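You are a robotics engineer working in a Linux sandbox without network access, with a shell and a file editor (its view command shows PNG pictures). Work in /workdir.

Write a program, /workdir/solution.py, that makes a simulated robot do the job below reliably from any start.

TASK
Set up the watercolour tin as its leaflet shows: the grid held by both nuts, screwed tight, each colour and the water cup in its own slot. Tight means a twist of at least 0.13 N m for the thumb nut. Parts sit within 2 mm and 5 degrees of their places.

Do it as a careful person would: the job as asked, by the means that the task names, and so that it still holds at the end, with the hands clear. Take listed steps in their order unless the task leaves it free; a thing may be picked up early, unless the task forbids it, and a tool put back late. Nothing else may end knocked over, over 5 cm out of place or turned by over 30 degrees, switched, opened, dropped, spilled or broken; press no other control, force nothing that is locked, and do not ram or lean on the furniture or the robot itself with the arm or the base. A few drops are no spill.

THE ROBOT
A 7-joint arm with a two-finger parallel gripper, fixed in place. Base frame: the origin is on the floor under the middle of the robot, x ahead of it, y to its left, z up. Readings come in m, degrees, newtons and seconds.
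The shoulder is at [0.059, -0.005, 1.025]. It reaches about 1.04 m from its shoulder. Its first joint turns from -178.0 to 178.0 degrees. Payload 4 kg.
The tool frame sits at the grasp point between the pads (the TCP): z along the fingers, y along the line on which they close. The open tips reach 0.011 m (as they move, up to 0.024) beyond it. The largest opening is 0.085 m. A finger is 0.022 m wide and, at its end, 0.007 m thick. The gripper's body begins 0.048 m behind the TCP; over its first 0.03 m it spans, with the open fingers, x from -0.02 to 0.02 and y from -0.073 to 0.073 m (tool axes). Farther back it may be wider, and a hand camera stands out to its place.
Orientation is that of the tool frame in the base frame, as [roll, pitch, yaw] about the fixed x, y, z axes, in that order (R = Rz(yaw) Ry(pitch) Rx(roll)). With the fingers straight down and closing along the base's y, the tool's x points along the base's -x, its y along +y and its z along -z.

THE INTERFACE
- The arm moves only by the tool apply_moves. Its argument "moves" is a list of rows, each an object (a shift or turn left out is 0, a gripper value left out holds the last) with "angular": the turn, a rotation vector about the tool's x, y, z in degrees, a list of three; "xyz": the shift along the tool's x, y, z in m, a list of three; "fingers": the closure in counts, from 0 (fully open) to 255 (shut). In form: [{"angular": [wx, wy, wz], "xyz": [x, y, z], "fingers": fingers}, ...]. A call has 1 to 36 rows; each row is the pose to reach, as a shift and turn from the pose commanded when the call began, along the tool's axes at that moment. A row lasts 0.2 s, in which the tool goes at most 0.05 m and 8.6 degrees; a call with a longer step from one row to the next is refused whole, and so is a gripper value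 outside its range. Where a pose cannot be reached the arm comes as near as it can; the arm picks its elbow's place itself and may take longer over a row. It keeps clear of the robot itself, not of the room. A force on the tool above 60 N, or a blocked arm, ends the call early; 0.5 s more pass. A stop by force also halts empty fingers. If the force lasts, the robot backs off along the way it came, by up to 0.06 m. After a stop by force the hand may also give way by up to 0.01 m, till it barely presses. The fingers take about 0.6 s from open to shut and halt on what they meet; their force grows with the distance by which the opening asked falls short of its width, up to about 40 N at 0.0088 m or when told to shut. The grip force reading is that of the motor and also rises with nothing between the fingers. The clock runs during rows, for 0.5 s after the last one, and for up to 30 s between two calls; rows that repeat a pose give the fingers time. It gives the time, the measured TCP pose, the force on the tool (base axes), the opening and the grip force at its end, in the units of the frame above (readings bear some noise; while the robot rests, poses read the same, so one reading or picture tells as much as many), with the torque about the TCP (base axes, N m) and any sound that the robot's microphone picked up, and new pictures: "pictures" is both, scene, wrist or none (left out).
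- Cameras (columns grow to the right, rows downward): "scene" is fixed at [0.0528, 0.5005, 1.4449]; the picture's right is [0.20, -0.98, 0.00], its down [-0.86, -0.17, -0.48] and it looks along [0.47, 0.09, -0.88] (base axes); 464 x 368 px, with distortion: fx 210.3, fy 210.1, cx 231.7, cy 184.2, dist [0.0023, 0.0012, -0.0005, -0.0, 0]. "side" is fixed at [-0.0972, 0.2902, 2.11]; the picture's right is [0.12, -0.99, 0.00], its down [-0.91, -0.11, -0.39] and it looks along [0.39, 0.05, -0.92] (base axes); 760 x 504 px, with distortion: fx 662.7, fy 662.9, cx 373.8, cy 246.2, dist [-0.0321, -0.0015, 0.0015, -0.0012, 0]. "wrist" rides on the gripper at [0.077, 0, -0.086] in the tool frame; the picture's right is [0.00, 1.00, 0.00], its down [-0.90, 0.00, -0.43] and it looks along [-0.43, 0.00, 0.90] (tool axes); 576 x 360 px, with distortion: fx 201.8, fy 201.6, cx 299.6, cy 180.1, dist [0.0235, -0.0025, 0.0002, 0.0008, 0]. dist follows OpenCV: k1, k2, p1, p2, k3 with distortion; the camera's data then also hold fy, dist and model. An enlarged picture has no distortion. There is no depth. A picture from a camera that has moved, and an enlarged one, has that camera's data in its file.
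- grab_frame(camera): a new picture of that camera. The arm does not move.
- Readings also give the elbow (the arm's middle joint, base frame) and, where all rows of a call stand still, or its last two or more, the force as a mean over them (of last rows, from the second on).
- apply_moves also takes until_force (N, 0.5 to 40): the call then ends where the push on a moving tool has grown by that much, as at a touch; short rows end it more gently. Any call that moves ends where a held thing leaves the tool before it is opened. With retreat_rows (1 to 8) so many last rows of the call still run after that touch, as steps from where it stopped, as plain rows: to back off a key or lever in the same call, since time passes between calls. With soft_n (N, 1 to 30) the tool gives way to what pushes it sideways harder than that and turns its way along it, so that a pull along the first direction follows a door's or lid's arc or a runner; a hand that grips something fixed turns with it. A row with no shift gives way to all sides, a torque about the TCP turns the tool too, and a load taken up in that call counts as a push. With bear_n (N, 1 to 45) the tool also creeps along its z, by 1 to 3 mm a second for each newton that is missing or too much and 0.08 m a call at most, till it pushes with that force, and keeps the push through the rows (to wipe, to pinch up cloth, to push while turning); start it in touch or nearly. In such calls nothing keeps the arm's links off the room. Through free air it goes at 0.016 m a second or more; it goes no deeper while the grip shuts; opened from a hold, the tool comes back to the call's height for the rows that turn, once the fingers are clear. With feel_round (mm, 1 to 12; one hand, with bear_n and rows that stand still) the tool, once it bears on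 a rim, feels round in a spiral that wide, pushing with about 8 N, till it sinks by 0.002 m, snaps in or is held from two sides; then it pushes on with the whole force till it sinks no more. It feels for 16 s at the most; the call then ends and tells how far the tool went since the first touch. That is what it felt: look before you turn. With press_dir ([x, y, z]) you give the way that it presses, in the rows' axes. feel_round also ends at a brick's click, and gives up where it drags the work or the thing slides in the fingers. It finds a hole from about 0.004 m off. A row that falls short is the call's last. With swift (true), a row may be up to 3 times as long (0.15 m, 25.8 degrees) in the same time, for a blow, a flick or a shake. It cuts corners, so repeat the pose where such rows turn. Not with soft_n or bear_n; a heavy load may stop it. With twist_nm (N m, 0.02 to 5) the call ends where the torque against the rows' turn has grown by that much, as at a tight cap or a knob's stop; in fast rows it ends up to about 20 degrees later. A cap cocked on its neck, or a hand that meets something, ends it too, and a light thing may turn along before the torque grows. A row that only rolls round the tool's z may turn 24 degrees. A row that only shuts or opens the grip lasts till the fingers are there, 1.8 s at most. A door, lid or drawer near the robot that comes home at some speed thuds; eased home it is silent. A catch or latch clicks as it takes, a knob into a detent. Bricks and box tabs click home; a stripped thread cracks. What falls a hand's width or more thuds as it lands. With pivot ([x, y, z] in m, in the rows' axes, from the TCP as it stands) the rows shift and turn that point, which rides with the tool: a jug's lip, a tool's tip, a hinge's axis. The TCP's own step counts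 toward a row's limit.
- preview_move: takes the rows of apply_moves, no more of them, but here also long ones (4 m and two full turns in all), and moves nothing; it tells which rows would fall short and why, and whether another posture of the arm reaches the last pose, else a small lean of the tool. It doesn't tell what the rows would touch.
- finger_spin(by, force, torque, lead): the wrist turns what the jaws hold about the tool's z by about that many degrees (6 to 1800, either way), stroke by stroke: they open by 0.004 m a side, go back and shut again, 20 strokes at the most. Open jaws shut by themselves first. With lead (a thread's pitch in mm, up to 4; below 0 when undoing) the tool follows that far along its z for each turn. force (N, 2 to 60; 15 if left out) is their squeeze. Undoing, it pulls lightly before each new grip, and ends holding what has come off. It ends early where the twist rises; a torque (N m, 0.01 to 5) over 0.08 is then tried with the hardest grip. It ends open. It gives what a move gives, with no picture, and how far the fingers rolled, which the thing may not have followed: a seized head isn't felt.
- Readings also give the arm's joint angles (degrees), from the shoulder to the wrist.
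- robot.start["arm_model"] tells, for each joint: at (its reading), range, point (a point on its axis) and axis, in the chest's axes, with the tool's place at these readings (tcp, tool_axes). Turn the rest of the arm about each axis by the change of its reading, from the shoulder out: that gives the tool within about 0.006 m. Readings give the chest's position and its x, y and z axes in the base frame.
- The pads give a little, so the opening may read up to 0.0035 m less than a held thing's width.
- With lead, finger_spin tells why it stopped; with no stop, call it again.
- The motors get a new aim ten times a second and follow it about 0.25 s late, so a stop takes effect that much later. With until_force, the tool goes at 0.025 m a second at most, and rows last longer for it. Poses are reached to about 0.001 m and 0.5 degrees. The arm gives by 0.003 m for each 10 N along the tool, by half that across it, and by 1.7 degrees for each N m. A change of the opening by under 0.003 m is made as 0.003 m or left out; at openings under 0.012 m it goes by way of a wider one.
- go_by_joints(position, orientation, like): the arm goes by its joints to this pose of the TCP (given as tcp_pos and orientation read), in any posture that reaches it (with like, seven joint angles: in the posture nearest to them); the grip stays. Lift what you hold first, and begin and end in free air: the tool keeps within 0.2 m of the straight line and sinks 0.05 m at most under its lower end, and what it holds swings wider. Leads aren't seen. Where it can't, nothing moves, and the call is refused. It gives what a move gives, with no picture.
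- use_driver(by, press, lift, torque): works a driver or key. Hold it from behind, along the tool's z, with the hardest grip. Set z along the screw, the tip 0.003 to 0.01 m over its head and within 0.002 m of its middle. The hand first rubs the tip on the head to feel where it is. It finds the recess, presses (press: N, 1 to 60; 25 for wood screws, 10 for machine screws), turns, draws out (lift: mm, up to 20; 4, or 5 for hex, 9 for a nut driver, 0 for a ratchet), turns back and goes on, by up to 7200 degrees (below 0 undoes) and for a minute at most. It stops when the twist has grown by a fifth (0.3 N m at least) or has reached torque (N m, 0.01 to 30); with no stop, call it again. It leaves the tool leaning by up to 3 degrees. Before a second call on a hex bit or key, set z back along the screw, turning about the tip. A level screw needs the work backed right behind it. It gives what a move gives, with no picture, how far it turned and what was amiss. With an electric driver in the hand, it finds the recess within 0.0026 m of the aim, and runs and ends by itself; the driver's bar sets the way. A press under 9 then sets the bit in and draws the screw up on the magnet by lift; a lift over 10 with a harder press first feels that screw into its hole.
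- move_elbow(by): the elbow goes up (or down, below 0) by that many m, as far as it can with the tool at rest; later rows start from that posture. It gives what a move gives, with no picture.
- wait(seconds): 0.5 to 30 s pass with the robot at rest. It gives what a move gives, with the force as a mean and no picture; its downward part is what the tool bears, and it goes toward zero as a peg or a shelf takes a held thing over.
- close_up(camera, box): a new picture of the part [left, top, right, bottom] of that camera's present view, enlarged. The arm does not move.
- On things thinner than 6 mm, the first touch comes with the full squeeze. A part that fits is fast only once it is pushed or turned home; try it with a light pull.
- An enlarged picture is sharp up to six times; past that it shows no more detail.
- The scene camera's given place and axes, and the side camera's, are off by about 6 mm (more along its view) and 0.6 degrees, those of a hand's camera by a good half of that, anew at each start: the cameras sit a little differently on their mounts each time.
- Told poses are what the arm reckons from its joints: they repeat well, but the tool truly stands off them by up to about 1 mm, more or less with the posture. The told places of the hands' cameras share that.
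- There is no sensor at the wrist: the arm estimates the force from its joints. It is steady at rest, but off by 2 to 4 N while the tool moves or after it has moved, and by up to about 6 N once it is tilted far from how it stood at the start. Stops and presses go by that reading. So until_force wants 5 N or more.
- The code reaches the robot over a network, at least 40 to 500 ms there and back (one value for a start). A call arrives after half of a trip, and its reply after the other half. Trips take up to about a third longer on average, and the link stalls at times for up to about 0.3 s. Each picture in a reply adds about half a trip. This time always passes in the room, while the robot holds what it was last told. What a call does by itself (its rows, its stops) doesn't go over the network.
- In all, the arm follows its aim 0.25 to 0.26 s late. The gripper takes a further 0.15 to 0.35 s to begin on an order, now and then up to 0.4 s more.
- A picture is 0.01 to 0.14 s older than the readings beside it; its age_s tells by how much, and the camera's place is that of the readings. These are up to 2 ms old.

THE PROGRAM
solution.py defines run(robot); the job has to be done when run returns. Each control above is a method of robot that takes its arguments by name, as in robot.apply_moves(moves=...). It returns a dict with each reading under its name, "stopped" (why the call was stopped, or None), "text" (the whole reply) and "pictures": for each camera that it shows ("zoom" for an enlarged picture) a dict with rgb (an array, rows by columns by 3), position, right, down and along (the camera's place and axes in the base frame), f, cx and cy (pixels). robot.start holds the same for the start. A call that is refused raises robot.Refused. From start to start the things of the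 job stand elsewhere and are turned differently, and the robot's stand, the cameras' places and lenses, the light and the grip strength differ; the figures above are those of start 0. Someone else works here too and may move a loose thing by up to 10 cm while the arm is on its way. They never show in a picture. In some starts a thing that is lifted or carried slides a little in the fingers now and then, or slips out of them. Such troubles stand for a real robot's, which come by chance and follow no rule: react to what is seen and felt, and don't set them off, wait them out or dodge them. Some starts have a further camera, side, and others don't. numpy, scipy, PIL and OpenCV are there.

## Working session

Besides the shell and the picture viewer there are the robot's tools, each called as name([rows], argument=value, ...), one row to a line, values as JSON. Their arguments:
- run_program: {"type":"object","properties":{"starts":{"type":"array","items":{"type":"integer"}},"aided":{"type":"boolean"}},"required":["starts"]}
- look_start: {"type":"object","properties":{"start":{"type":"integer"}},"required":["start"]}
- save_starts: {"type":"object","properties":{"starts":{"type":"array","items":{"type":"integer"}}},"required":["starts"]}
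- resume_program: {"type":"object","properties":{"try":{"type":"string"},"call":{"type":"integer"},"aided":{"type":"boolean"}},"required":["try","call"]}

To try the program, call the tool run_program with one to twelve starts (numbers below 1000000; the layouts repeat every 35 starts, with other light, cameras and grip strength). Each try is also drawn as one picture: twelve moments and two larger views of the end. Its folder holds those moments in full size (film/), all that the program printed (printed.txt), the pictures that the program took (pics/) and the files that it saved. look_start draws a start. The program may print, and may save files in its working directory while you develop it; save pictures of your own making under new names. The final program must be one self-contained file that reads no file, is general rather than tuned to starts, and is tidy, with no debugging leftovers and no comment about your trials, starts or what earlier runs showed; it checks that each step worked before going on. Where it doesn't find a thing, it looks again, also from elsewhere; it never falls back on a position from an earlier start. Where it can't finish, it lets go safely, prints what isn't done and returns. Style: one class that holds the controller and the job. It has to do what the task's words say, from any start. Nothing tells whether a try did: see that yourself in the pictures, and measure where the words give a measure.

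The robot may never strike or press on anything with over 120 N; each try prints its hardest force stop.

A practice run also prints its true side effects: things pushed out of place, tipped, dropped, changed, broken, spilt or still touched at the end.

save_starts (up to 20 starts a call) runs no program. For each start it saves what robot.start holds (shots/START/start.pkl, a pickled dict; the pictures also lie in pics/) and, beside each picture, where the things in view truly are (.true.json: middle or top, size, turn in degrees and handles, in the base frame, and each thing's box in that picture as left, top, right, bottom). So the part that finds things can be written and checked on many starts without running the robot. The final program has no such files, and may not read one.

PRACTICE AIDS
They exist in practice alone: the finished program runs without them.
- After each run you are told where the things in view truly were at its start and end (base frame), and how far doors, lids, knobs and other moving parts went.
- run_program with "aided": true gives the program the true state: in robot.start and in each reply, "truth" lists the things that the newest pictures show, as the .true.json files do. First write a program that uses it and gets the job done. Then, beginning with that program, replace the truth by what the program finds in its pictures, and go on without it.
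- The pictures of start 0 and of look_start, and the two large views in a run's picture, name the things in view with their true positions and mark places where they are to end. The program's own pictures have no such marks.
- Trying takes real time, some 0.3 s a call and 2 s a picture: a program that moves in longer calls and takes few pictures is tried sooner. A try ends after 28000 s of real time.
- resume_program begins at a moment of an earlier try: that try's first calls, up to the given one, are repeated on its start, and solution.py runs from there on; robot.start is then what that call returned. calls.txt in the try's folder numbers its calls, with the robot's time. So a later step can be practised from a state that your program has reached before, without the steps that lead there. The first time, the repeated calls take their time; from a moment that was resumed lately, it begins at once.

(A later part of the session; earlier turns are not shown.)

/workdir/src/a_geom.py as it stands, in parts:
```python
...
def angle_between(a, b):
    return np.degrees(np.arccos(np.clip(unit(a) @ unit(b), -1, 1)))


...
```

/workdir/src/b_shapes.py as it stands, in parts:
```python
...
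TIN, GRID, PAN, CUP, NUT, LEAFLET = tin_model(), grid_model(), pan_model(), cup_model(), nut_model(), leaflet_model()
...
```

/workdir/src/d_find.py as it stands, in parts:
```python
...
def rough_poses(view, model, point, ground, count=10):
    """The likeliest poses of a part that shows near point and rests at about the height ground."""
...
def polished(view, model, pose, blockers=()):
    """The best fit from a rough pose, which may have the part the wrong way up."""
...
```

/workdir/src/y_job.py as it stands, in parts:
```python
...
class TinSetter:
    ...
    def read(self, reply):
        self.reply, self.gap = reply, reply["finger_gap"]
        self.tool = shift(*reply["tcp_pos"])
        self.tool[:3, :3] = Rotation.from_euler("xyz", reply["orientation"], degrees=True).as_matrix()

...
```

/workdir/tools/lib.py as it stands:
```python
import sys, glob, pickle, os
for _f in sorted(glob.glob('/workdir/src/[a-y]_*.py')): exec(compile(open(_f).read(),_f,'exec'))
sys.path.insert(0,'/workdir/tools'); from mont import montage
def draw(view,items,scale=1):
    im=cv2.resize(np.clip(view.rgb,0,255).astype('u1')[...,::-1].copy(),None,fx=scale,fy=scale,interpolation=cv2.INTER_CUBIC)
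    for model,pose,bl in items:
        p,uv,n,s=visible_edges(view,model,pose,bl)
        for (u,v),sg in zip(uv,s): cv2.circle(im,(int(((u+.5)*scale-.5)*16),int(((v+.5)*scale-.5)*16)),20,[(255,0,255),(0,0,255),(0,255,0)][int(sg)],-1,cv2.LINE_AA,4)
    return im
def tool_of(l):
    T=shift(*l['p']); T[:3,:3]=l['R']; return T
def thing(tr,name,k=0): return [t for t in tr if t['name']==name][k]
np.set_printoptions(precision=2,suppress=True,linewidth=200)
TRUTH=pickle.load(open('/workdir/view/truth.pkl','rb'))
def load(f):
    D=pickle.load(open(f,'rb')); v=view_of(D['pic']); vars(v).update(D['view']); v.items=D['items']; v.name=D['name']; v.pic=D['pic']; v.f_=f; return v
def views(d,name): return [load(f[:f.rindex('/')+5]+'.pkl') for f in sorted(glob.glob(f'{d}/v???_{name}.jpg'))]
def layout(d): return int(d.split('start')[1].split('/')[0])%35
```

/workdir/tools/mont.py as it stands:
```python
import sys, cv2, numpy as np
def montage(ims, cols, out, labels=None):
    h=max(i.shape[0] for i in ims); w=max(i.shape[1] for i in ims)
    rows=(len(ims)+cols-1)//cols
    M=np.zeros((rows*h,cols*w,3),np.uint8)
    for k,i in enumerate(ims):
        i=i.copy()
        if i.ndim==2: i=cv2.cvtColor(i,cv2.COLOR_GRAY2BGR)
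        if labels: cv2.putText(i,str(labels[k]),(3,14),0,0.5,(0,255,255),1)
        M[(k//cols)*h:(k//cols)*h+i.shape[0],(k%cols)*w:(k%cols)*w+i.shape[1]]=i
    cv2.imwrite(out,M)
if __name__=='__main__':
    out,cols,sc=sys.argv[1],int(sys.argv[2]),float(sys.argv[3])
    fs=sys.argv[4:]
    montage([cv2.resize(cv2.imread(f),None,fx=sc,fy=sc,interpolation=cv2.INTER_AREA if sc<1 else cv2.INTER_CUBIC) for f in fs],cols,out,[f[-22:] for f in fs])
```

run_program(starts=[2124,3502,3504,3508,3513,3516,3517,3520], aided=true)

```text
start 2124: the program ran to its end; ended at 1050 s after 396 calls; force stops 0; side effects: none; picture: runs/030_start2124/film.png
truly, at the start (base frame, m): studio paint tin middle [0.404, 0.311, 0.749], turned -45.0 degrees; pan grid middle [0.196, 0.531, 0.76], turned -50.0 degrees; water cup middle [0.018, 0.48, 0.751], turned -68.0 degrees; yellow paint pan middle [0.725, 0.039, 0.755], turned -156.0 degrees; orange paint pan middle [0.694, -0.032, 0.748], turned 127.0 degrees; red paint pan middle [0.52, 0.164, 0.757], turned 55.0 degrees; pink paint pan middle [0.386, 0.118, 0.748], turned 38.0 degrees; purple paint pan middle [0.614, 0.201, 0.757], turned 147.0 degrees; blue paint pan middle [0.505, -0.054, 0.748], turned -160.0 degrees; teal paint pan middle [0.749, 0.285, 0.748], turned 163.0 degrees; green paint pan middle [0.744, 0.093, 0.757], turned 20.0 degrees; brown paint pan middle [0.665, 0.056, 0.757], turned -53.0 degrees; black paint pan middle [0.339, 0.192, 0.748], turned 62.0 degrees; thumb nut middle [0.16, 0.313, 0.747], turned -98.0 degrees; thumb nut middle [0.222, 0.296, 0.747], turned -16.0 degrees; pan board middle [0.588, 0.085, 0.744], turned -45.0 degrees
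truly, at the end (base frame, m): studio paint tin middle [0.403, 0.313, 0.749], turned -45.0 degrees; pan grid middle [0.402, 0.313, 0.755], turned -45.0 degrees; water cup middle [0.403, 0.313, 0.758], turned 135.0 degrees; yellow paint pan middle [0.379, 0.386, 0.752], turned 135.0 degrees; orange paint pan middle [0.402, 0.362, 0.752], turned 135.0 degrees; red paint pan middle [0.427, 0.338, 0.752], turned 135.0 degrees; pink paint pan middle [0.451, 0.314, 0.752], turned -45.0 degrees; purple paint pan middle [0.475, 0.29, 0.752], turned -45.0 degrees; blue paint pan middle [0.329, 0.336, 0.752], turned 135.0 degrees; teal paint pan middle [0.353, 0.313, 0.752], turned 135.0 degrees; green paint pan middle [0.378, 0.289, 0.752], turned -45.0 degrees; brown paint pan middle [0.402, 0.264, 0.752], turned -45.0 degrees; black paint pan middle [0.426, 0.241, 0.752], turned 135.0 degrees; thumb nut middle [0.479, 0.237, 0.757], turned -91.0 degrees; thumb nut middle [0.326, 0.39, 0.757], turned -33.0 degrees; watercolour tin leaflet middle [0.56, 0.491, 0.873], turned -50.0 degrees
Setback at the right nut: the nut slipped out of the fingers.
Setback at the right nut: the nut is not where it was.
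The tin is set up.
13 parts, worst 1.8 mm | sim 1045 s, real 1289 s, cpu 112 s

start 3502: the program ran to its end; ended at 923 s after 336 calls; force stops 0; side effects: none; picture: runs/030_start3502/film.png
truly, at the start (base frame, m): studio paint tin middle [0.445, 0.418, 0.749], turned -48.0 degrees; pan grid middle [0.217, 0.641, 0.76], turned -40.0 degrees; water cup middle [0.023, 0.584, 0.754], turned -50.0 degrees; yellow paint pan middle [0.612, 0.146, 0.757], turned 71.0 degrees; orange paint pan middle [0.761, 0.064, 0.748], turned -130.0 degrees; red paint pan middle [0.743, 0.104, 0.751], turned 165.0 degrees; pink paint pan middle [0.575, 0.292, 0.757], turned 33.0 degrees; purple paint pan middle [0.542, 0.143, 0.757], turned -45.0 degrees; blue paint pan middle [0.721, 0.221, 0.757], turned -79.0 degrees; teal paint pan middle [0.59, 0.072, 0.757], turned 27.0 degrees; green paint pan middle [0.315, 0.319, 0.748], turned 154.0 degrees; brown paint pan middle [0.7, 0.162, 0.757], turned -53.0 degrees; black paint pan middle [0.656, 0.088, 0.757], turned 53.0 degrees; thumb nut middle [0.062, 0.531, 0.747], turned 70.0 degrees; thumb nut middle [0.233, 0.393, 0.747], turned -94.0 degrees; pan board middle [0.624, 0.191, 0.744], turned -45.0 degrees
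truly, at the end (base frame, m): studio paint tin middle [0.444, 0.419, 0.749], turned -47.0 degrees; pan grid middle [0.444, 0.419, 0.755], turned -47.0 degrees; water cup middle [0.445, 0.419, 0.758], turned 133.0 degrees; yellow paint pan middle [0.424, 0.493, 0.752], turned 133.0 degrees; orange paint pan middle [0.447, 0.468, 0.752], turned 133.0 degrees; red paint pan middle [0.47, 0.443, 0.752], turned 133.0 degrees; pink paint pan middle [0.493, 0.418, 0.752], turned -47.0 degrees; purple paint pan middle [0.517, 0.393, 0.752], turned -47.0 degrees; blue paint pan middle [0.372, 0.445, 0.752], turned -47.0 degrees; teal paint pan middle [0.395, 0.42, 0.752], turned -47.0 degrees; green paint pan middle [0.418, 0.395, 0.752], turned 133.0 degrees; brown paint pan middle [0.442, 0.37, 0.752], turned -47.0 degrees; black paint pan middle [0.465, 0.345, 0.752], turned 132.0 degrees; thumb nut middle [0.518, 0.339, 0.757], turned 15.0 degrees; thumb nut middle [0.371, 0.498, 0.757], turned -141.0 degrees; watercolour tin leaflet middle [0.61, 0.593, 0.873], turned -41.0 degrees
The tin is set up.
13 parts, worst 1.2 mm | sim 918 s, real 1098 s, cpu 68 s

start 3504: the program ran to its end; ended at 1477 s after 661 calls; force stops 0; side effects: none; picture: runs/030_start3504/film.png
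truly, at the start (base frame, m): studio paint tin middle [0.372, 0.42, 0.749], turned -56.0 degrees; pan grid middle [0.152, 0.639, 0.76], turned -45.0 degrees; water cup middle [-0.042, 0.601, 0.751], turned 126.0 degrees; yellow paint pan middle [0.319, 0.226, 0.748], turned -134.0 degrees; orange paint pan middle [0.65, 0.092, 0.753], turned -102.0 degrees; red paint pan middle [0.36, 0.186, 0.748], turned -169.0 degrees; pink paint pan middle [0.526, 0.308, 0.757], turned -20.0 degrees; purple paint pan middle [0.684, 0.208, 0.757], turned 47.0 degrees; blue paint pan middle [0.458, 0.23, 0.757], turned -30.0 degrees; teal paint pan middle [0.549, 0.028, 0.757], turned -173.0 degrees; green paint pan middle [0.535, 0.238, 0.757], turned 67.0 degrees; brown paint pan middle [0.63, 0.162, 0.757], turned -53.0 degrees; black paint pan middle [0.261, 0.315, 0.748], turned -119.0 degrees; thumb nut middle [0.039, 0.509, 0.747], turned 63.0 degrees; thumb nut middle [0.164, 0.386, 0.747], turned 33.0 degrees; pan board middle [0.553, 0.191, 0.744], turned -45.0 degrees
truly, at the end (base frame, m): studio paint tin middle [0.375, 0.418, 0.749], turned -56.0 degrees; pan grid middle [0.376, 0.418, 0.755], turned -56.0 degrees; water cup middle [0.376, 0.418, 0.758], turned -56.0 degrees; yellow paint pan middle [0.366, 0.494, 0.752], turned -56.0 degrees; orange paint pan middle [0.385, 0.466, 0.752], turned -56.0 degrees; red paint pan middle [0.404, 0.438, 0.752], turned 124.0 degrees; pink paint pan middle [0.424, 0.409, 0.752], turned -56.0 degrees; purple paint pan middle [0.443, 0.382, 0.752], turned 124.0 degrees; blue paint pan middle [0.308, 0.455, 0.752], turned -56.0 degrees; teal paint pan middle [0.327, 0.427, 0.752], turned 124.0 degrees; green paint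 pan middle [0.346, 0.398, 0.752], turned 124.0 degrees; brown paint pan middle [0.366, 0.371, 0.752], turned -56.0 degrees; black paint pan middle [0.385, 0.342, 0.752], turned -56.0 degrees; thumb nut middle [0.435, 0.328, 0.757], turned 29.0 degrees; thumb nut middle [0.314, 0.507, 0.757], turned 5.0 degrees; watercolour tin leaflet middle [0.552, 0.571, 0.873], turned -45.0 degrees
Setback at the orange pan: the pan is not where it was.
Setback at the orange pan: the pan is not where it was.
Setback at the orange pan: the pan is not where it was.
Setback at the purple pan: the pan is not where it was.
Setback at the purple pan: the pan is not where it was.
Setback at the purple pan: the fingers met something above the pan.
The tin is set up.
13 parts, worst 1.4 mm | sim 1473 s, real 2059 s, cpu 369 s

start 3508: the program ran to its end; ended at 1249 s after 434 calls; force stops 0; side effects: none; picture: runs/030_start3508/film.png
truly, at the start (base frame, m): studio paint tin middle [0.404, 0.453, 0.749], turned -45.0 degrees; pan grid middle [0.183, 0.682, 0.76], turned -41.0 degrees; water cup middle [0.059, 0.592, 0.759], turned 33.0 degrees; yellow paint pan middle [0.285, 0.378, 0.748], turned -45.0 degrees; orange paint pan middle [0.683, 0.368, 0.751], turned -101.0 degrees; red paint pan middle [0.33, 0.297, 0.748], turned 116.0 degrees; pink paint pan middle [0.594, 0.293, 0.757], turned -114.0 degrees; purple paint pan middle [0.363, 0.224, 0.748], turned -142.0 degrees; blue paint pan middle [0.5, 0.121, 0.755], turned -91.0 degrees; teal paint pan middle [0.52, 0.261, 0.757], turned -65.0 degrees; green paint pan middle [0.75, 0.166, 0.748], turned 166.0 degrees; brown paint pan middle [0.665, 0.204, 0.757], turned -55.0 degrees; black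 paint pan middle [0.767, 0.254, 0.755], turned -99.0 degrees; thumb nut middle [0.16, 0.506, 0.75], turned -35.0 degrees; thumb nut middle [0.255, 0.41, 0.747], turned 34.0 degrees; pan board middle [0.589, 0.236, 0.744], turned -47.0 degrees
truly, at the end (base frame, m): studio paint tin middle [0.404, 0.451, 0.749], turned -46.0 degrees; pan grid middle [0.404, 0.45, 0.755], turned -46.0 degrees; water cup middle [0.404, 0.451, 0.758], turned -46.0 degrees; yellow paint pan middle [0.382, 0.524, 0.752], turned -46.0 degrees; orange paint pan middle [0.405, 0.5, 0.752], turned -46.0 degrees; red paint pan middle [0.429, 0.475, 0.752], turned 134.0 degrees; pink paint pan middle [0.453, 0.451, 0.752], turned -46.0 degrees; purple paint pan middle [0.477, 0.426, 0.752], turned 134.0 degrees; blue paint pan middle [0.331, 0.475, 0.752], turned -46.0 degrees; teal paint pan middle [0.356, 0.45, 0.752], turned -46.0 degrees; green paint pan middle [0.379, 0.426, 0.752], turned 134.0 degrees; brown paint pan middle [0.402, 0.402, 0.752], turned -46.0 degrees; black paint pan middle [0.427, 0.377, 0.752], turned -45.0 degrees; thumb nut middle [0.479, 0.373, 0.757], turned 177.0 degrees; thumb nut middle [0.329, 0.528, 0.757], turned 64.0 degrees; pan board middle [0.589, 0.235, 0.744], turned -47.0 degrees
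Setback at the orange pan: the fingers missed the pan.
The tin is set up.
13 parts, worst 1.5 mm | sim 1243 s, real 1484 s, cpu 93 s

start 3513: the program ran to its end; ended at 972 s after 328 calls; force stops 0; side effects: none; picture: runs/030_start3513/film.png
truly, at the start (base frame, m): studio paint tin middle [0.433, 0.418, 0.749], turned -49.0 degrees; pan grid middle [0.223, 0.643, 0.76], turned -44.0 degrees; water cup middle [0.065, 0.559, 0.751], turned 148.0 degrees; yellow paint pan middle [0.542, 0.183, 0.757], turned 99.0 degrees; orange paint pan middle [0.765, 0.048, 0.748], turned 111.0 degrees; red paint pan middle [0.587, 0.269, 0.757], turned -85.0 degrees; pink paint pan middle [0.745, 0.202, 0.757], turned 129.0 degrees; purple paint pan middle [0.557, 0.078, 0.757], turned -13.0 degrees; blue paint pan middle [0.627, 0.354, 0.757], turned -84.0 degrees; teal paint pan middle [0.75, 0.32, 0.748], turned -116.0 degrees; green paint pan middle [0.39, 0.258, 0.748], turned 76.0 degrees; brown paint pan middle [0.7, 0.162, 0.757], turned -53.0 degrees; black paint pan middle [0.615, 0.014, 0.757], turned 154.0 degrees; thumb nut middle [0.196, 0.453, 0.747], turned -46.0 degrees; thumb nut middle [0.248, 0.384, 0.747], turned 165.0 degrees; pan board middle [0.624, 0.191, 0.744], turned -45.0 degrees
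truly, at the end (base frame, m): studio paint tin middle [0.431, 0.417, 0.749], turned -49.0 degrees; pan grid middle [0.431, 0.417, 0.755], turned -49.0 degrees; water cup middle [0.432, 0.417, 0.758], turned 131.0 degrees; yellow paint pan middle [0.413, 0.492, 0.752], turned 131.0 degrees; orange paint pan middle [0.435, 0.466, 0.752], turned 131.0 degrees; red paint pan middle [0.458, 0.44, 0.752], turned -49.0 degrees; pink paint pan middle [0.48, 0.415, 0.752], turned 131.0 degrees; purple paint pan middle [0.503, 0.389, 0.752], turned -49.0 degrees; blue paint pan middle [0.36, 0.446, 0.752], turned -49.0 degrees; teal paint pan middle [0.383, 0.42, 0.752], turned -49.0 degrees; green paint pan middle [0.405, 0.395, 0.752], turned 131.0 degrees; brown paint pan middle [0.428, 0.369, 0.752], turned -49.0 degrees; black paint pan middle [0.45, 0.344, 0.752], turned 131.0 degrees; thumb nut middle [0.502, 0.335, 0.757], turned -80.0 degrees; thumb nut middle [0.36, 0.499, 0.757], turned 138.0 degrees; watercolour tin leaflet middle [0.596, 0.61, 0.873], turned -40.0 degrees
The tin is set up.
13 parts, worst 1.6 mm | sim 965 s, real 1158 s, cpu 64 s

start 3516: the program ran to its end; ended at 1808 s after 812 calls; force stops 0; side effects: none; picture: runs/030_start3516/film.png
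truly, at the start (base frame, m): studio paint tin middle [0.475, 0.311, 0.749], turned -45.0 degrees; pan grid middle [0.263, 0.539, 0.76], turned -42.0 degrees; water cup middle [0.099, 0.548, 0.763], turned 75.0 degrees; yellow paint pan middle [0.84, 0.162, 0.748], turned -81.0 degrees; orange paint pan middle [0.48, 0.108, 0.751], turned -87.0 degrees; red paint pan middle [0.796, 0.018, 0.751], turned -32.0 degrees; pink paint pan middle [0.722, 0.193, 0.757], turned -68.0 degrees; purple paint pan middle [0.343, 0.18, 0.748], turned 31.0 degrees; blue paint pan middle [0.786, 0.103, 0.757], turned 11.0 degrees; teal paint pan middle [0.653, 0.245, 0.757], turned -17.0 degrees; green paint pan middle [0.428, 0.172, 0.748], turned 13.0 degrees; brown paint pan middle [0.736, 0.056, 0.757], turned -53.0 degrees; black paint pan middle [0.598, 0.08, 0.757], turned -50.0 degrees; thumb nut middle [0.146, 0.4, 0.747], turned 68.0 degrees; thumb nut middle [0.265, 0.322, 0.747], turned 127.0 degrees; pan board middle [0.659, 0.085, 0.744], turned -45.0 degrees
truly, at the end (base frame, m): studio paint tin middle [0.475, 0.311, 0.749], turned -45.0 degrees; pan grid middle [0.475, 0.311, 0.755], turned -46.0 degrees; water cup middle [0.476, 0.311, 0.758], turned -46.0 degrees; yellow paint pan middle [0.453, 0.384, 0.752], turned -46.0 degrees; orange paint pan middle [0.477, 0.36, 0.752], turned -46.0 degrees; red paint pan middle [0.5, 0.336, 0.752], turned 134.0 degrees; pink paint pan middle [0.524, 0.312, 0.752], turned -46.0 degrees; purple paint pan middle [0.548, 0.287, 0.752], turned -46.0 degrees; blue paint pan middle [0.402, 0.335, 0.752], turned -46.0 degrees; teal paint pan middle [0.427, 0.311, 0.752], turned -46.0 degrees; green paint pan middle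 [0.451, 0.287, 0.752], turned -45.0 degrees; brown paint pan middle [0.474, 0.263, 0.752], turned -46.0 degrees; black paint pan middle [0.498, 0.238, 0.752], turned -45.0 degrees; thumb nut middle [0.551, 0.234, 0.757], turned -46.0 degrees; thumb nut middle [0.399, 0.388, 0.757], turned 104.0 degrees; watercolour tin leaflet middle [0.654, 0.482, 0.873], turned -42.0 degrees
Setback at the grid: the grid is not where it was.
Setback at the right nut: the nut slipped out of the fingers.
Setback at the right nut: the nut slipped out of the fingers.
Setback at the blue pan: the pan slipped out of the fingers.
The tin is set up.
13 parts, worst 1.4 mm | sim 1805 s, real 2405 s, cpu 395 s

start 3517: the program ran to its end; ended at 958 s after 352 calls; force stops 0; side effects: none; picture: runs/030_start3517/film.png
truly, at the start (base frame, m): studio paint tin middle [0.44, 0.346, 0.749], turned -45.0 degrees; pan grid middle [0.225, 0.572, 0.76], turned -42.0 degrees; water cup middle [0.029, 0.524, 0.754], turned 128.0 degrees; yellow paint pan middle [0.773, 0.287, 0.748], turned -180.0 degrees; orange paint pan middle [0.605, 0.163, 0.757], turned 4.0 degrees; red paint pan middle [0.78, 0.147, 0.757], turned 132.0 degrees; pink paint pan middle [0.345, 0.21, 0.748], turned 67.0 degrees; purple paint pan middle [0.772, 0.025, 0.748], turned 5.0 degrees; blue paint pan middle [0.541, 0.137, 0.757], turned -50.0 degrees; teal paint pan middle [0.593, 0.079, 0.757], turned -17.0 degrees; green paint pan middle [0.673, 0.207, 0.757], turned -48.0 degrees; brown paint pan middle [0.703, 0.081, 0.757], turned -48.0 degrees; black paint pan middle [0.465, 0.087, 0.757], turned 123.0 degrees; thumb nut middle [0.173, 0.421, 0.75], turned -38.0 degrees;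 thumb nut middle [0.306, 0.26, 0.747], turned 141.0 degrees; grid board middle [0.202, 0.547, 0.744], turned -42.0 degrees
truly, at the end (base frame, m): studio paint tin middle [0.438, 0.348, 0.749], turned -45.0 degrees; pan grid middle [0.438, 0.348, 0.755], turned -45.0 degrees; water cup middle [0.438, 0.348, 0.758], turned -45.0 degrees; yellow paint pan middle [0.415, 0.421, 0.752], turned 135.0 degrees; orange paint pan middle [0.439, 0.397, 0.752], turned -45.0 degrees; red paint pan middle [0.463, 0.373, 0.752], turned 135.0 degrees; pink paint pan middle [0.487, 0.349, 0.752], turned 135.0 degrees; purple paint pan middle [0.511, 0.324, 0.752], turned -45.0 degrees; blue paint pan middle [0.365, 0.373, 0.752], turned -45.0 degrees; teal paint pan middle [0.389, 0.348, 0.752], turned -45.0 degrees; green paint pan middle [0.413, 0.323, 0.752], turned -45.0 degrees; brown paint pan middle [0.437, 0.3, 0.752], turned -45.0 degrees; black paint pan middle [0.462, 0.276, 0.752], turned 135.0 degrees; thumb nut middle [0.514, 0.271, 0.757], turned -94.0 degrees; thumb nut middle [0.362, 0.425, 0.757], turned 111.0 degrees; pan board middle [0.624, 0.103, 0.744], turned -40.0 degrees
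The tin is set up.
13 parts, worst 1.7 mm | sim 953 s, real 1170 s, cpu 72 s

start 3520: the program ran to its end; ended at 1204 s after 423 calls; force stops 0; side effects: none; picture: runs/030_start3520/film.png
truly, at the start (base frame, m): studio paint tin middle [0.397, 0.384, 0.749], turned -41.0 degrees; pan grid middle [0.187, 0.603, 0.76], turned -45.0 degrees; water cup middle [0.002, 0.634, 0.76], turned -172.0 degrees; yellow paint pan middle [0.757, 0.14, 0.754], turned -84.0 degrees; orange paint pan middle [0.506, 0.202, 0.757], turned 138.0 degrees; red paint pan middle [0.237, 0.356, 0.748], turned 4.0 degrees; pink paint pan middle [0.489, 0.05, 0.754], turned 86.0 degrees; purple paint pan middle [0.665, 0.264, 0.757], turned 163.0 degrees; blue paint pan middle [0.332, 0.2, 0.748], turned -12.0 degrees; teal paint pan middle [0.58, 0.387, 0.748], turned 132.0 degrees; green paint pan middle [0.72, 0.094, 0.751], turned -26.0 degrees; brown paint pan middle [0.665, 0.126, 0.757], turned -53.0 degrees; black paint pan middle [0.631, 0.086, 0.757], turned -93.0 degrees; thumb nut middle [0.071, 0.578, 0.756], turned -158.0 degrees; thumb nut middle [0.107, 0.485, 0.752], turned 146.0 degrees; pan board middle [0.588, 0.156, 0.744], turned -45.0 degrees
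truly, at the end (base frame, m): studio paint tin middle [0.398, 0.383, 0.749], turned -40.0 degrees; pan grid middle [0.398, 0.384, 0.755], turned -40.0 degrees; water cup middle [0.397, 0.384, 0.758], turned -40.0 degrees; yellow paint pan middle [0.368, 0.455, 0.752], turned -40.0 degrees; orange paint pan middle [0.394, 0.433, 0.752], turned 140.0 degrees; red paint pan middle [0.421, 0.411, 0.752], turned -40.0 degrees; pink paint pan middle [0.446, 0.389, 0.752], turned 140.0 degrees; purple paint pan middle [0.473, 0.367, 0.752], turned 140.0 degrees; blue paint pan middle [0.323, 0.401, 0.752], turned -40.0 degrees; teal paint pan middle [0.35, 0.379, 0.752], turned 140.0 degrees; green paint pan middle [0.375, 0.358, 0.752], turned -40.0 degrees; brown paint pan middle [0.401, 0.336, 0.752], turned -40.0 degrees; black paint pan middle [0.427, 0.313, 0.752], turned -40.0 degrees; thumb nut middle [0.48, 0.313, 0.757], turned -176.0 degrees; thumb nut middle [0.315, 0.453, 0.757], turned 138.0 degrees; pan board middle [0.588, 0.156, 0.744], turned -45.0 degrees
Setback at the red pan: the fingers missed the pan.
Setback at the green pan: the pan slipped out of the fingers.
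The tin is set up.
13 parts, worst 1.9 mm | sim 1193 s, real 1495 s, cpu 109 s
```

```bash
cd /workdir && grep -n -B3 '!!!' runs/030_start3504/log.txt | cut -c1-150; echo; grep -n '!!!' runs/030_start3516/log.txt | cut -c1-120;  grep -n ' map \| done ' runs/030_start3516/log.txt | cut -d' ' -f1-4 | tr '\n' ';'; grep -l 'blocked\|leant' runs/030_*/moves.txt
```

```text
81-153 606s set_down pan tilt 0 low 748.6
82-155 608s observe pan score 0.92 tilt 0 moved [-0.06  0.62  0.26] low 748.7 [0.76 0.45 0.27] v058
83-158 616s observe pan score 0.30 tilt 132 moved [ 0.9  12.28  1.45] low 746.1 [0.7  0.62 0.46] v059
84:158 616s trouble !!! orange pan the pan is not where it was | None
--
100-179 649s sighting pan score 0.93 tilt 1 [629.56 162.62 756.87] [0.44 0.32 0.27] v075
101-181 660s observe pan score 0.92 tilt 1 moved [-0.41  0.33 -0.21] low 748.4 [0.7  0.41 0.23] v076
102-185 673s observe pan score 0.27 tilt 118 moved [-12.71   9.77   8.52] low 747.3 [0.71 0.63 0.47] v077
103:185 673s trouble !!! orange pan the pan is not where it was | None
--
120-207 713s sighting pan score 0.97 tilt 0 [629.54 162.11 756.36] [0.37 0.24 0.17] v094
121-209 720s observe pan score 0.93 tilt 0 moved [-0.97  0.39  0.56] low 748.3 [0.76 0.45 0.27] v095
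122-212 733s observe pan score 0.45 tilt 135 moved [-18.17  -4.72   3.16] low 746.8 [1. 1. 1.] v096
123:212 733s trouble !!! orange pan the pan is not where it was | None
--
163-277 844s done pink pan
164-279 848s observe pan score 0.93 tilt 1 moved [0.03 0.01 0.39] low 748.1 [0.32 0.24 0.43] v125
165-282 857s observe pan score 0.24 tilt 130 moved [-12.23  18.46  10.95] low 747.3 [0.66 0.57 0.43] v126
166:282 857s trouble !!! purple pan the pan is not where it was | None
--
179-300 887s sighting pan score 0.92 tilt 1 [629.39 162.42 757.41] [0.41 0.3  0.25] v139
180-302 895s observe pan score 0.94 tilt 0 moved [-0.56  0.18 -0.03] low 748.4 [0.34 0.26 0.46] v140
181-305 903s observe pan score 0.29 tilt 130 moved [-16.7   13.85   9.82] low 746.7 [0.69 0.61 0.46] v141
182:305 903s trouble !!! purple pan the pan is not where it was | None
--
343-507 1219s observe pan score 0.93 tilt 0 moved [-0.28  0.36 -0.02] low 748.7 [0.34 0.26 0.45] v302
344-509 1226s observe pan score 0.63 tilt 140 moved [1.36 7.24 7.97] low 741.7 [0.42 0.41 0.38] v303
345-511 1229s observe pan score 0.62 tilt 91 moved [1.19 6.15 0.94] low 740.9 [0.52 0.51 0.49] v304
346:514 1235s trouble !!! purple pan the fingers met something above the pan | None

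24:41 76s trouble !!! grid the grid is not where it was | None
79:130 400s trouble !!! right nut the nut slipped out of the fingers | stopped in row 5: the held thing left the tool; t
306:491 1114s trouble !!! right nut the nut slipped out of the fingers | stopped in row 5: the held thing left the tool;
402:691 1628s trouble !!! blue pan the pan slipped out of the fingers | stopped in row 6: the held thing left the tool; 
2:15 31s map boards;25:43 80s map boards;57:86 160s done grid;76:124 389s done left;80:132 404s map boards;307:493 1118s map boards;343:553 1378s done right;354:578 1419s done yellow;366:607 1479s done orange;380:645 1551s done red;388:659 1572s done pink;396:673 1595s done purple;403:693 1633s map boards;423:723 1682s done blue;431:737 1702s done teal;439:751 1724s done green;447:765 1746s done brown;455:779 1766s done black;463:793 1792s done water;
```

```bash
cd /workdir && sed -n 76,83p runs/030_start3504/log.txt | cut -c1-170; sed -n 80,306p runs/030_start3516/log.txt | awk '$3=="search"{printf "S%s ",$4} $3=="sighting"&&$6>0.6{printf "%s:%s ",$4,$6} $3=="observe"{printf "o%s:%s ",$4,$6} $3=="pinch"{printf "PINCH "}'; echo; D=runs/030_start3504; python3 tools/mont.py view/m1.png 3 0.7 $D/v058_*.jpg $D/v059_*.jpg $D/v060_map.jpg $D/v126_*.jpg $D/v303_*.jpg $D/v304_*.jpg
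```

```text
139 581s error [ 0.01  0.08  2.21 -0.18  0.05  0.12] F [-0.5, 0.7, 1.1] 
142 584s placed yellow pan score 0.88 [ 0.07  0.72  1.6   1.12 -1.1  -0.37] v056
142 584s done yellow pan
144 589s observe pan score 0.92 tilt 14 moved [-0.14 -0.02 -0.96] low 739.5 [0.69 0.36 0.1 ] v057
147 596s pinch pan transfer cost 92 open 0.036 gap 0.0220 f 22 lean/roll [ 6. -6.  0.] -22.0 err [ 0.42  0.13  0.27 -0.18  0.04  0.02]
153 606s set_down pan tilt 0 low 748.6
155 608s observe pan score 0.92 tilt 0 moved [-0.06  0.62  0.26] low 748.7 [0.76 0.45 0.27] v058
158 616s observe pan score 0.30 tilt 132 moved [ 0.9  12.28  1.45] low 746.1 [0.7  0.62 0.46] v059
S4 cup:0.97 S6 pan:0.71 pan:0.97 pan:0.94 nut:0.84 S5 pan:0.96 pan:0.77 S7 pan:0.95 pan:0.95 pan:0.89 pan:0.88 S6 S1 S5 S10 S1 nut:0.73 nut:0.91 nut:0.62 cup:0.64 cup:0.63 cup:0.62 pan:0.63 cup:0.62 ocup:0.56 ocup:0.61 ocup:0.63 ocup:0.56 onut:0.88 onut:0.92 opan:0.47 opan:0.44 opan:0.48 opan:0.49 ocup:0.39 ocup:0.61 opan:0.48 opan:0.50 opan:0.53 opan:0.61 ocup:0.50 ocup:0.63 opan:0.49 opan:0.44 ocup:0.62 ocup:0.63 ocup:0.51 ocup:0.60 S6 nut:0.71 nut:0.64 nut:0.75 cup:0.65 cup:0.62 opan:0.44 opan:0.45 ocup:0.54 ocup:0.51 opan:0.54 opan:0.57 ocup:0.59 ocup:0.55 opan:0.61 opan:0.58 ocup:0.65 ocup:0.50 ocup:0.57 ocup:0.57 ocup:0.56 ocup:0.52 ocup:0.63 ocup:0.68 ocup:0.49 ocup:0.69 ocup:0.54 ocup:0.62 ocup:0.64 ocup:0.51 S5 cup:0.62 pan:0.62 nut:0.91 cup:0.68 ocup:0.56 ocup:0.65 ocup:0.58 ocup:0.60 ocup:0.62 ocup:0.62 opan:0.57 opan:0.58 opan:0.59 opan:0.55 opan:0.54 opan:0.26 opan:0.55 opan:0.52 opan:0.34 opan:0.51 ocup:0.71 ocup:0.66 ocup:0.55 ocup:0.63 ocup:0.60 ocup:0.61 ocup:0.59 ocup:0.64 onut:0.90 PINCH onut:0.95 PINCH onut:0.93 PINCH onut:0.91 PINCH onut:0.96 PINCH 
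```

View /workdir/view/m1.png

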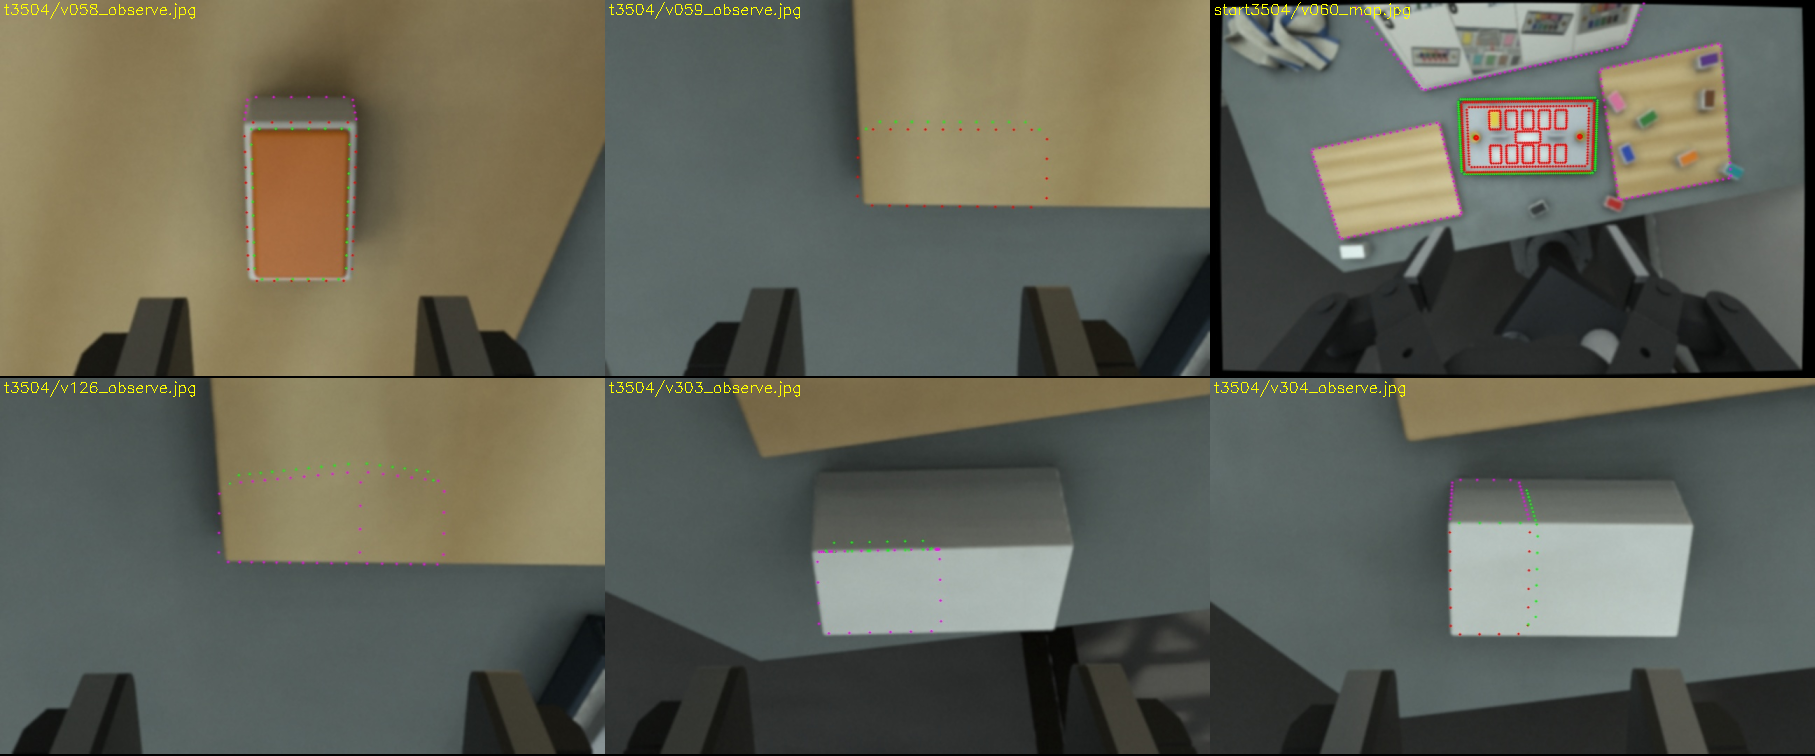

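```bash
cd /workdir && sed -n '183,215p' runs/030_start3504/log.txt | grep -v 'score 0.[0-4]' | cut -c1-130; echo; sed -n 80,135p runs/030_start3516/log.txt | grep 'sighting' | grep -v 'score 0.[0-3]' | cut -c1-110 | head -24
```

```text
307 910s map boards 2 [('tin', 0.76), ('grid', 0.25), ('leaflet', 0.6)] v142
309 916s search 2 v143
310 916s sighting cup score 0.58 tilt 164 [-41.69 599.16 760.43]  v144
311 916s sighting pan score 0.60 tilt 168 [-49.22 604.08 752.14] [1. 1. 1.] v145
313 922s search 4 v146
314 922s sighting pan score 0.95 tilt 0 [260.29 315.34 749.11] [0.18 0.19 0.19] v147
317 929s search 4 v149
318 929s sighting pan score 0.95 tilt 0 [548.56  29.08 757.69] [0.15 0.5  0.54] v150
319 929s sighting pan score 0.95 tilt 0 [534.1  238.57 757.55] [0.24 0.51 0.26] v151
320 929s sighting pan score 0.93 tilt 1 [457.   230.64 757.44] [0.29 0.37 0.73] v152
322 936s search 2 v153
323 936s sighting pan score 0.96 tilt 0 [684.31 208.77 757.35] [0.32 0.19 0.46] v154
324 936s sighting pan score 0.98 tilt 0 [629.69 162.32 757.14] [0.38 0.25 0.19] v155
326 941s search 5 v156
332 950s search 0 v161
334 953s search 16 v162
345 970s search 14 v172

135 410s sighting nut score 0.50 tilt 75 [166.41 396.18 752.32]  v069
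136 410s sighting cup score 0.97 tilt 1 [ 99.12 548.07 759.87]  v070
137 410s sighting cup score 0.42 tilt 115 [273.91 384.58 761.98]  v071
140 419s sighting pan score 0.71 tilt 86 [479.97 108.11 751.59] [0.57 0.31 0.14] v073
141 419s sighting pan score 0.97 tilt 0 [343.   179.83 748.7 ] [0.46 0.27 0.63] v074
142 419s sighting pan score 0.94 tilt 1 [427.63 171.53 749.33] [0.3  0.61 0.3 ] v075
143 419s sighting nut score 0.84 tilt 89 [165.43 395.18 751.17]  v076
144 419s sighting cup score 0.54 tilt 106 [278.82 359.64 772.25]  v077
147 430s sighting pan score 0.96 tilt 0 [735.92  54.76 757.07] [0.55 0.35 0.25] v079
148 430s sighting pan score 0.77 tilt 87 [793.63  17.7  755.71] [0.79 0.5  0.5 ] v080
151 435s sighting pan score 0.95 tilt 0 [786.38 103.28 757.36] [0.27 0.39 0.83] v082
152 435s sighting pan score 0.95 tilt 0 [653.13 245.02 757.1 ] [0.39 0.76 0.8 ] v083
153 435s sighting pan score 0.89 tilt 1 [721.76 193.35 757.33] [1.   0.64 0.8 ] v084
154 435s sighting pan score 0.88 tilt 2 [838.89 162.22 749.85] [0.99 0.88 0.27] v085
160 443s sighting cup score 0.49 tilt 119 [800.97 348.22 768.6 ]  v090
165 456s sighting pan score 0.47 tilt 154 [371.54 745.73 756.13] [1. 1. 1.] v093
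170 462s sighting cup score 0.45 tilt 75 [308.77 848.85 768.17]  v097
175 462s sighting pan score 0.50 tilt 154 [352.77 785.77 756.69] [1. 1. 1.] v102
180 477s sighting nut score 0.73 tilt 6 [401.28 385.45 760.17]  v106
182 477s sighting nut score 0.56 tilt 54 [393.87 391.75 756.1 ]  v108
184 477s sighting cup score 0.44 tilt 136 [418.07 410.32 771.91]  v110
185 477s sighting nut score 0.91 tilt 1 [399.02 387.77 755.19]  v111
186 477s sighting cup score 0.57 tilt 86 [467.57 278.69 777.77]  v112
187 477s sighting cup score 0.41 tilt 109 [446.84 357.63 776.56]  v113
```

```bash
cd /workdir && A=runs/030_start3504; B=runs/030_start3516; python3 tools/mont.py view/m1.png 3 0.8 $A/v143_search.jpg $A/v144_*.jpg $A/v145_*.jpg $B/v078_search.jpg $B/v072_search.jpg $B/v081_search.jpg; ls $B | grep 'v07[2-9].*jpg\|v08[0-9].*jpg' | tr '\n' ' '; grep -h 'sighting cup' $A/log.txt | grep '\[ *-4[0-9]\.' | cut -c1-90
```

```text
v072_odd.jpg v072_search.jpg v073_sighting.jpg v074_sighting.jpg v075_sighting.jpg v076_sighting.jpg v077_sighting.jpg v078_odd.jpg v078_search.jpg v079_sighting.jpg v080_sighting.jpg v081_odd.jpg v081_search.jpg v082_sighting.jpg v083_sighting.jpg v084_sighting.jpg v085_sighting.jpg v086_odd.jpg v086_search.jpg v087_sighting.jpg v088_sighting.jpg v089_sighting.jpg 18 39s sighting cup score 0.93 tilt 90 [-42.51 600.03 751.51]  v007
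163 628s sighting cup score 0.94 tilt 90 [-43.38 600.26 750.74]  v062
191 686s sighting cup score 0.70 tilt 89 [-43.95 602.34 751.55]  v081
219 751s sighting cup score 0.93 tilt 90 [-42.74 600.42 751.66]  v099
287 870s sighting cup score 0.92 tilt 90 [-42.53 600.33 751.92]  v129
310 916s sighting cup score 0.58 tilt 164 [-41.69 599.16 760.43]  v144
519 1246s sighting cup score 0.95 tilt 89 [-43.21 599.79 751.86]  v307
```

View /workdir/view/m1.png

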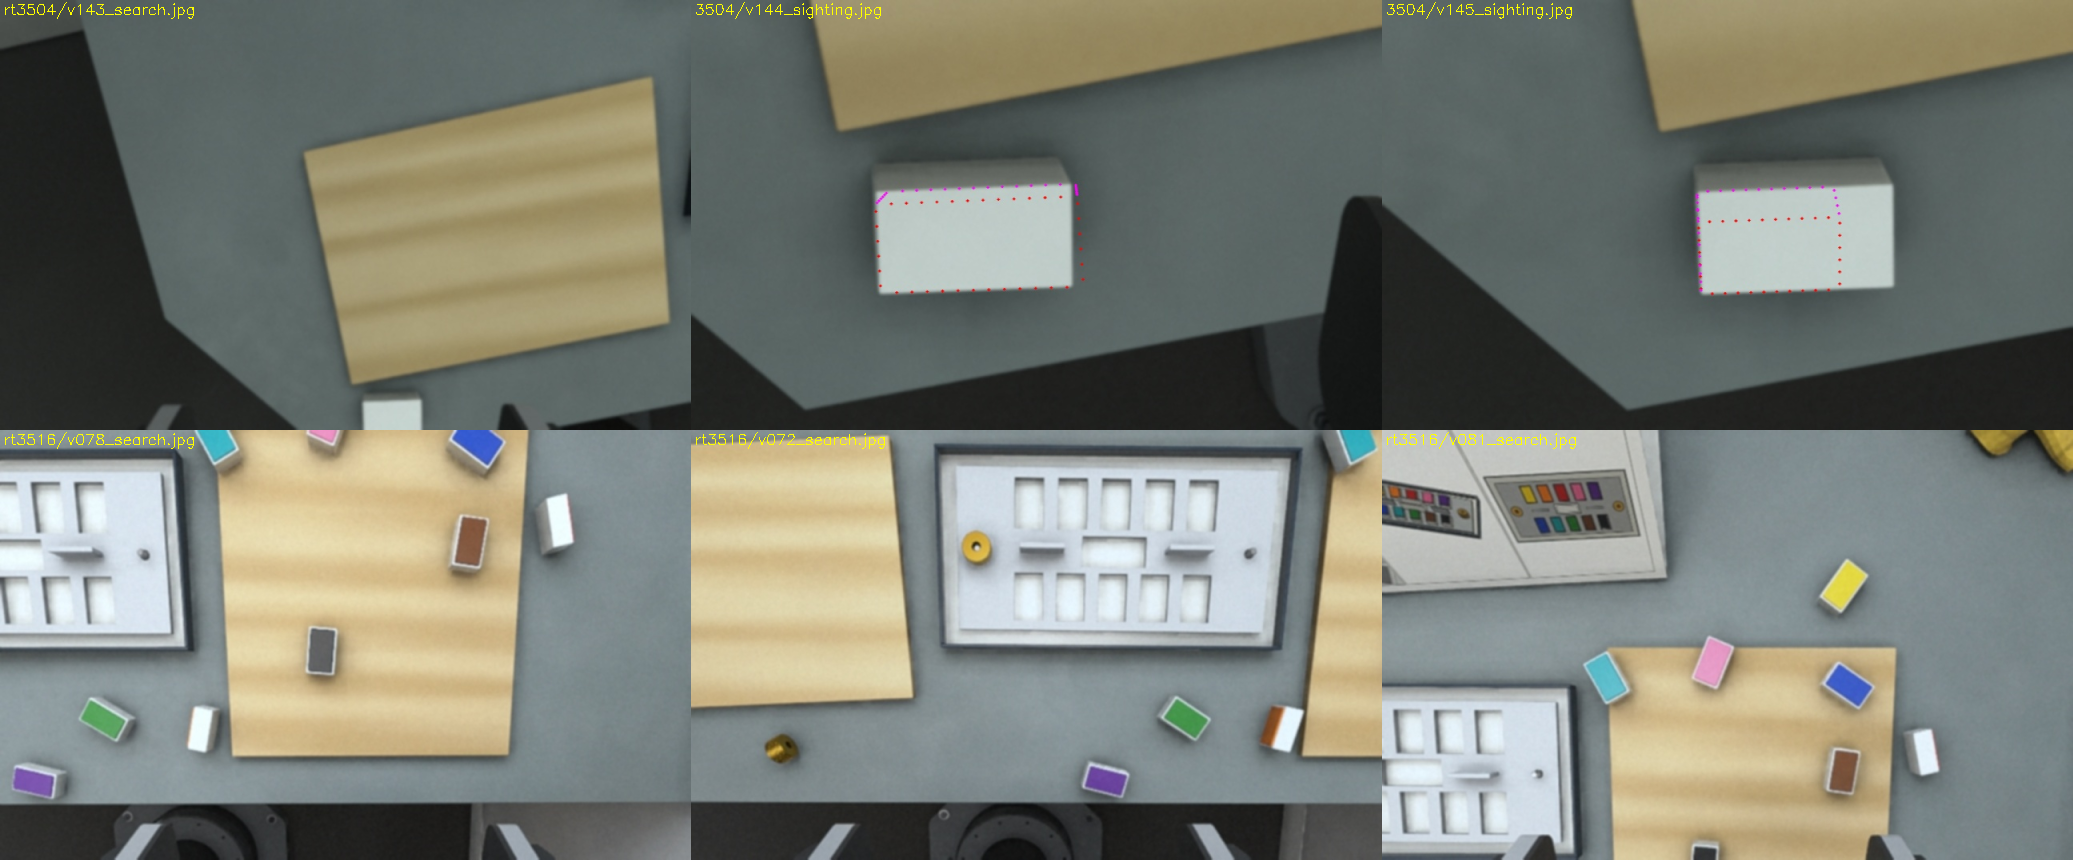

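```bash
cd /workdir && cat > /tmp/t4.py <<'E'
exec(open('/workdir/tools/lib.py').read())
for n in ('v144','v145','v081'):
    v=load(f'runs/030_start3504/{n}.pkl')
    print(n,v.point*1e3,v.ground)
    ps=rough_poses(v,CUP,v.point,v.ground,40)
    print([(round(angle_between(q[:3,2],Z)),round(polished(v,CUP,q,v.hand).score,2)) for q in ps])
E
python3 /tmp/t4.py | sed 's/np.float64//g; s/[(]//g; s/[)]//g'
```

```text
v144 [-29.69 589.54 756.88] 0.7408754568923671
[75, 0.35, 30, 0.5, 15, 0.58, 90, 0.55, 90, 0.55, 60, 0.53, 15, 0.36, 75, 0.23, 75, 0.39, 45, 0.22, 30, 0.46, 90, 0.43, 90, 0.43, 45, 0.3, 90, 0.35, 15, 0.43, 60, 0.3, 45, 0.34, 75, 0.41, 60, 0.44, 75, 0.34, 60, 0.4, 75, 0.33, 75, 0.31, 75, 0.13, 90, 0.35, 90, 0.35, 75, 0.44, 60, 0.33, 75, 0.53, 90, 0.67, 60, 0.41, 75, 0.31, 75, 0.38, 75, 0.2, 75, 0.44, 30, 0.47, 60, 0.37, 45, 0.51, 60, 0.51]
v145 [-49.27 616.93 756.88] 0.7408754568923671
[90, 0.46, 30, 0.5, 75, 0.56, 15, 0.57, 75, 0.58, 90, 0.38, 60, 0.52, 15, 0.35, 75, 0.5, 30, 0.59, 75, 0.59, 45, 0.33, 60, 0.44, 75, 0.44, 90, 0.68, 75, 0.22, 30, 0.4, 15, 0.43, 75, 0.41, 75, 0.28, 75, 0.35, 90, 0.19, 45, 0.33, 90, 0.38, 90, 0.5, 90, 0.5, 75, 0.43, 60, 0.27, 15, 0.26, 75, 0.21, 60, 0.36, 75, 0.29, 75, 0.36, 90, 0.39, 75, 0.27, 75, 0.39, 90, 0.39, 45, 0.18, 90, 0.96, 30, 0.21]
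v081 [-49.05 615.93 756.15] 0.7401478036484174
[75, 0.53, 90, 0.46, 15, 0.59, 75, 0.63, 30, 0.49, 60, 0.53, 15, 0.45, 15, 0.35, 90, 0.7, 75, 0.44, 75, 0.57, 90, 0.35, 75, 0.21, 15, 0.59, 30, 0.41, 75, 0.3, 75, 0.63, 90, 0.48, 90, 0.48, 75, 0.4, 75, 0.41, 75, 0.58, 60, 0.34, 30, 0.42, 60, 0.39, 45, 0.29, 45, 0.32, 90, 0.92, 75, 0.13, 60, 0.42, 45, 0.23, 75, 0.3, 75, 0.35, 75, 0.43, 75, 0.35, 30, 0.23, 75, 0.28, 75, 0.48, 60, 0.41, 45, 0.37]
```

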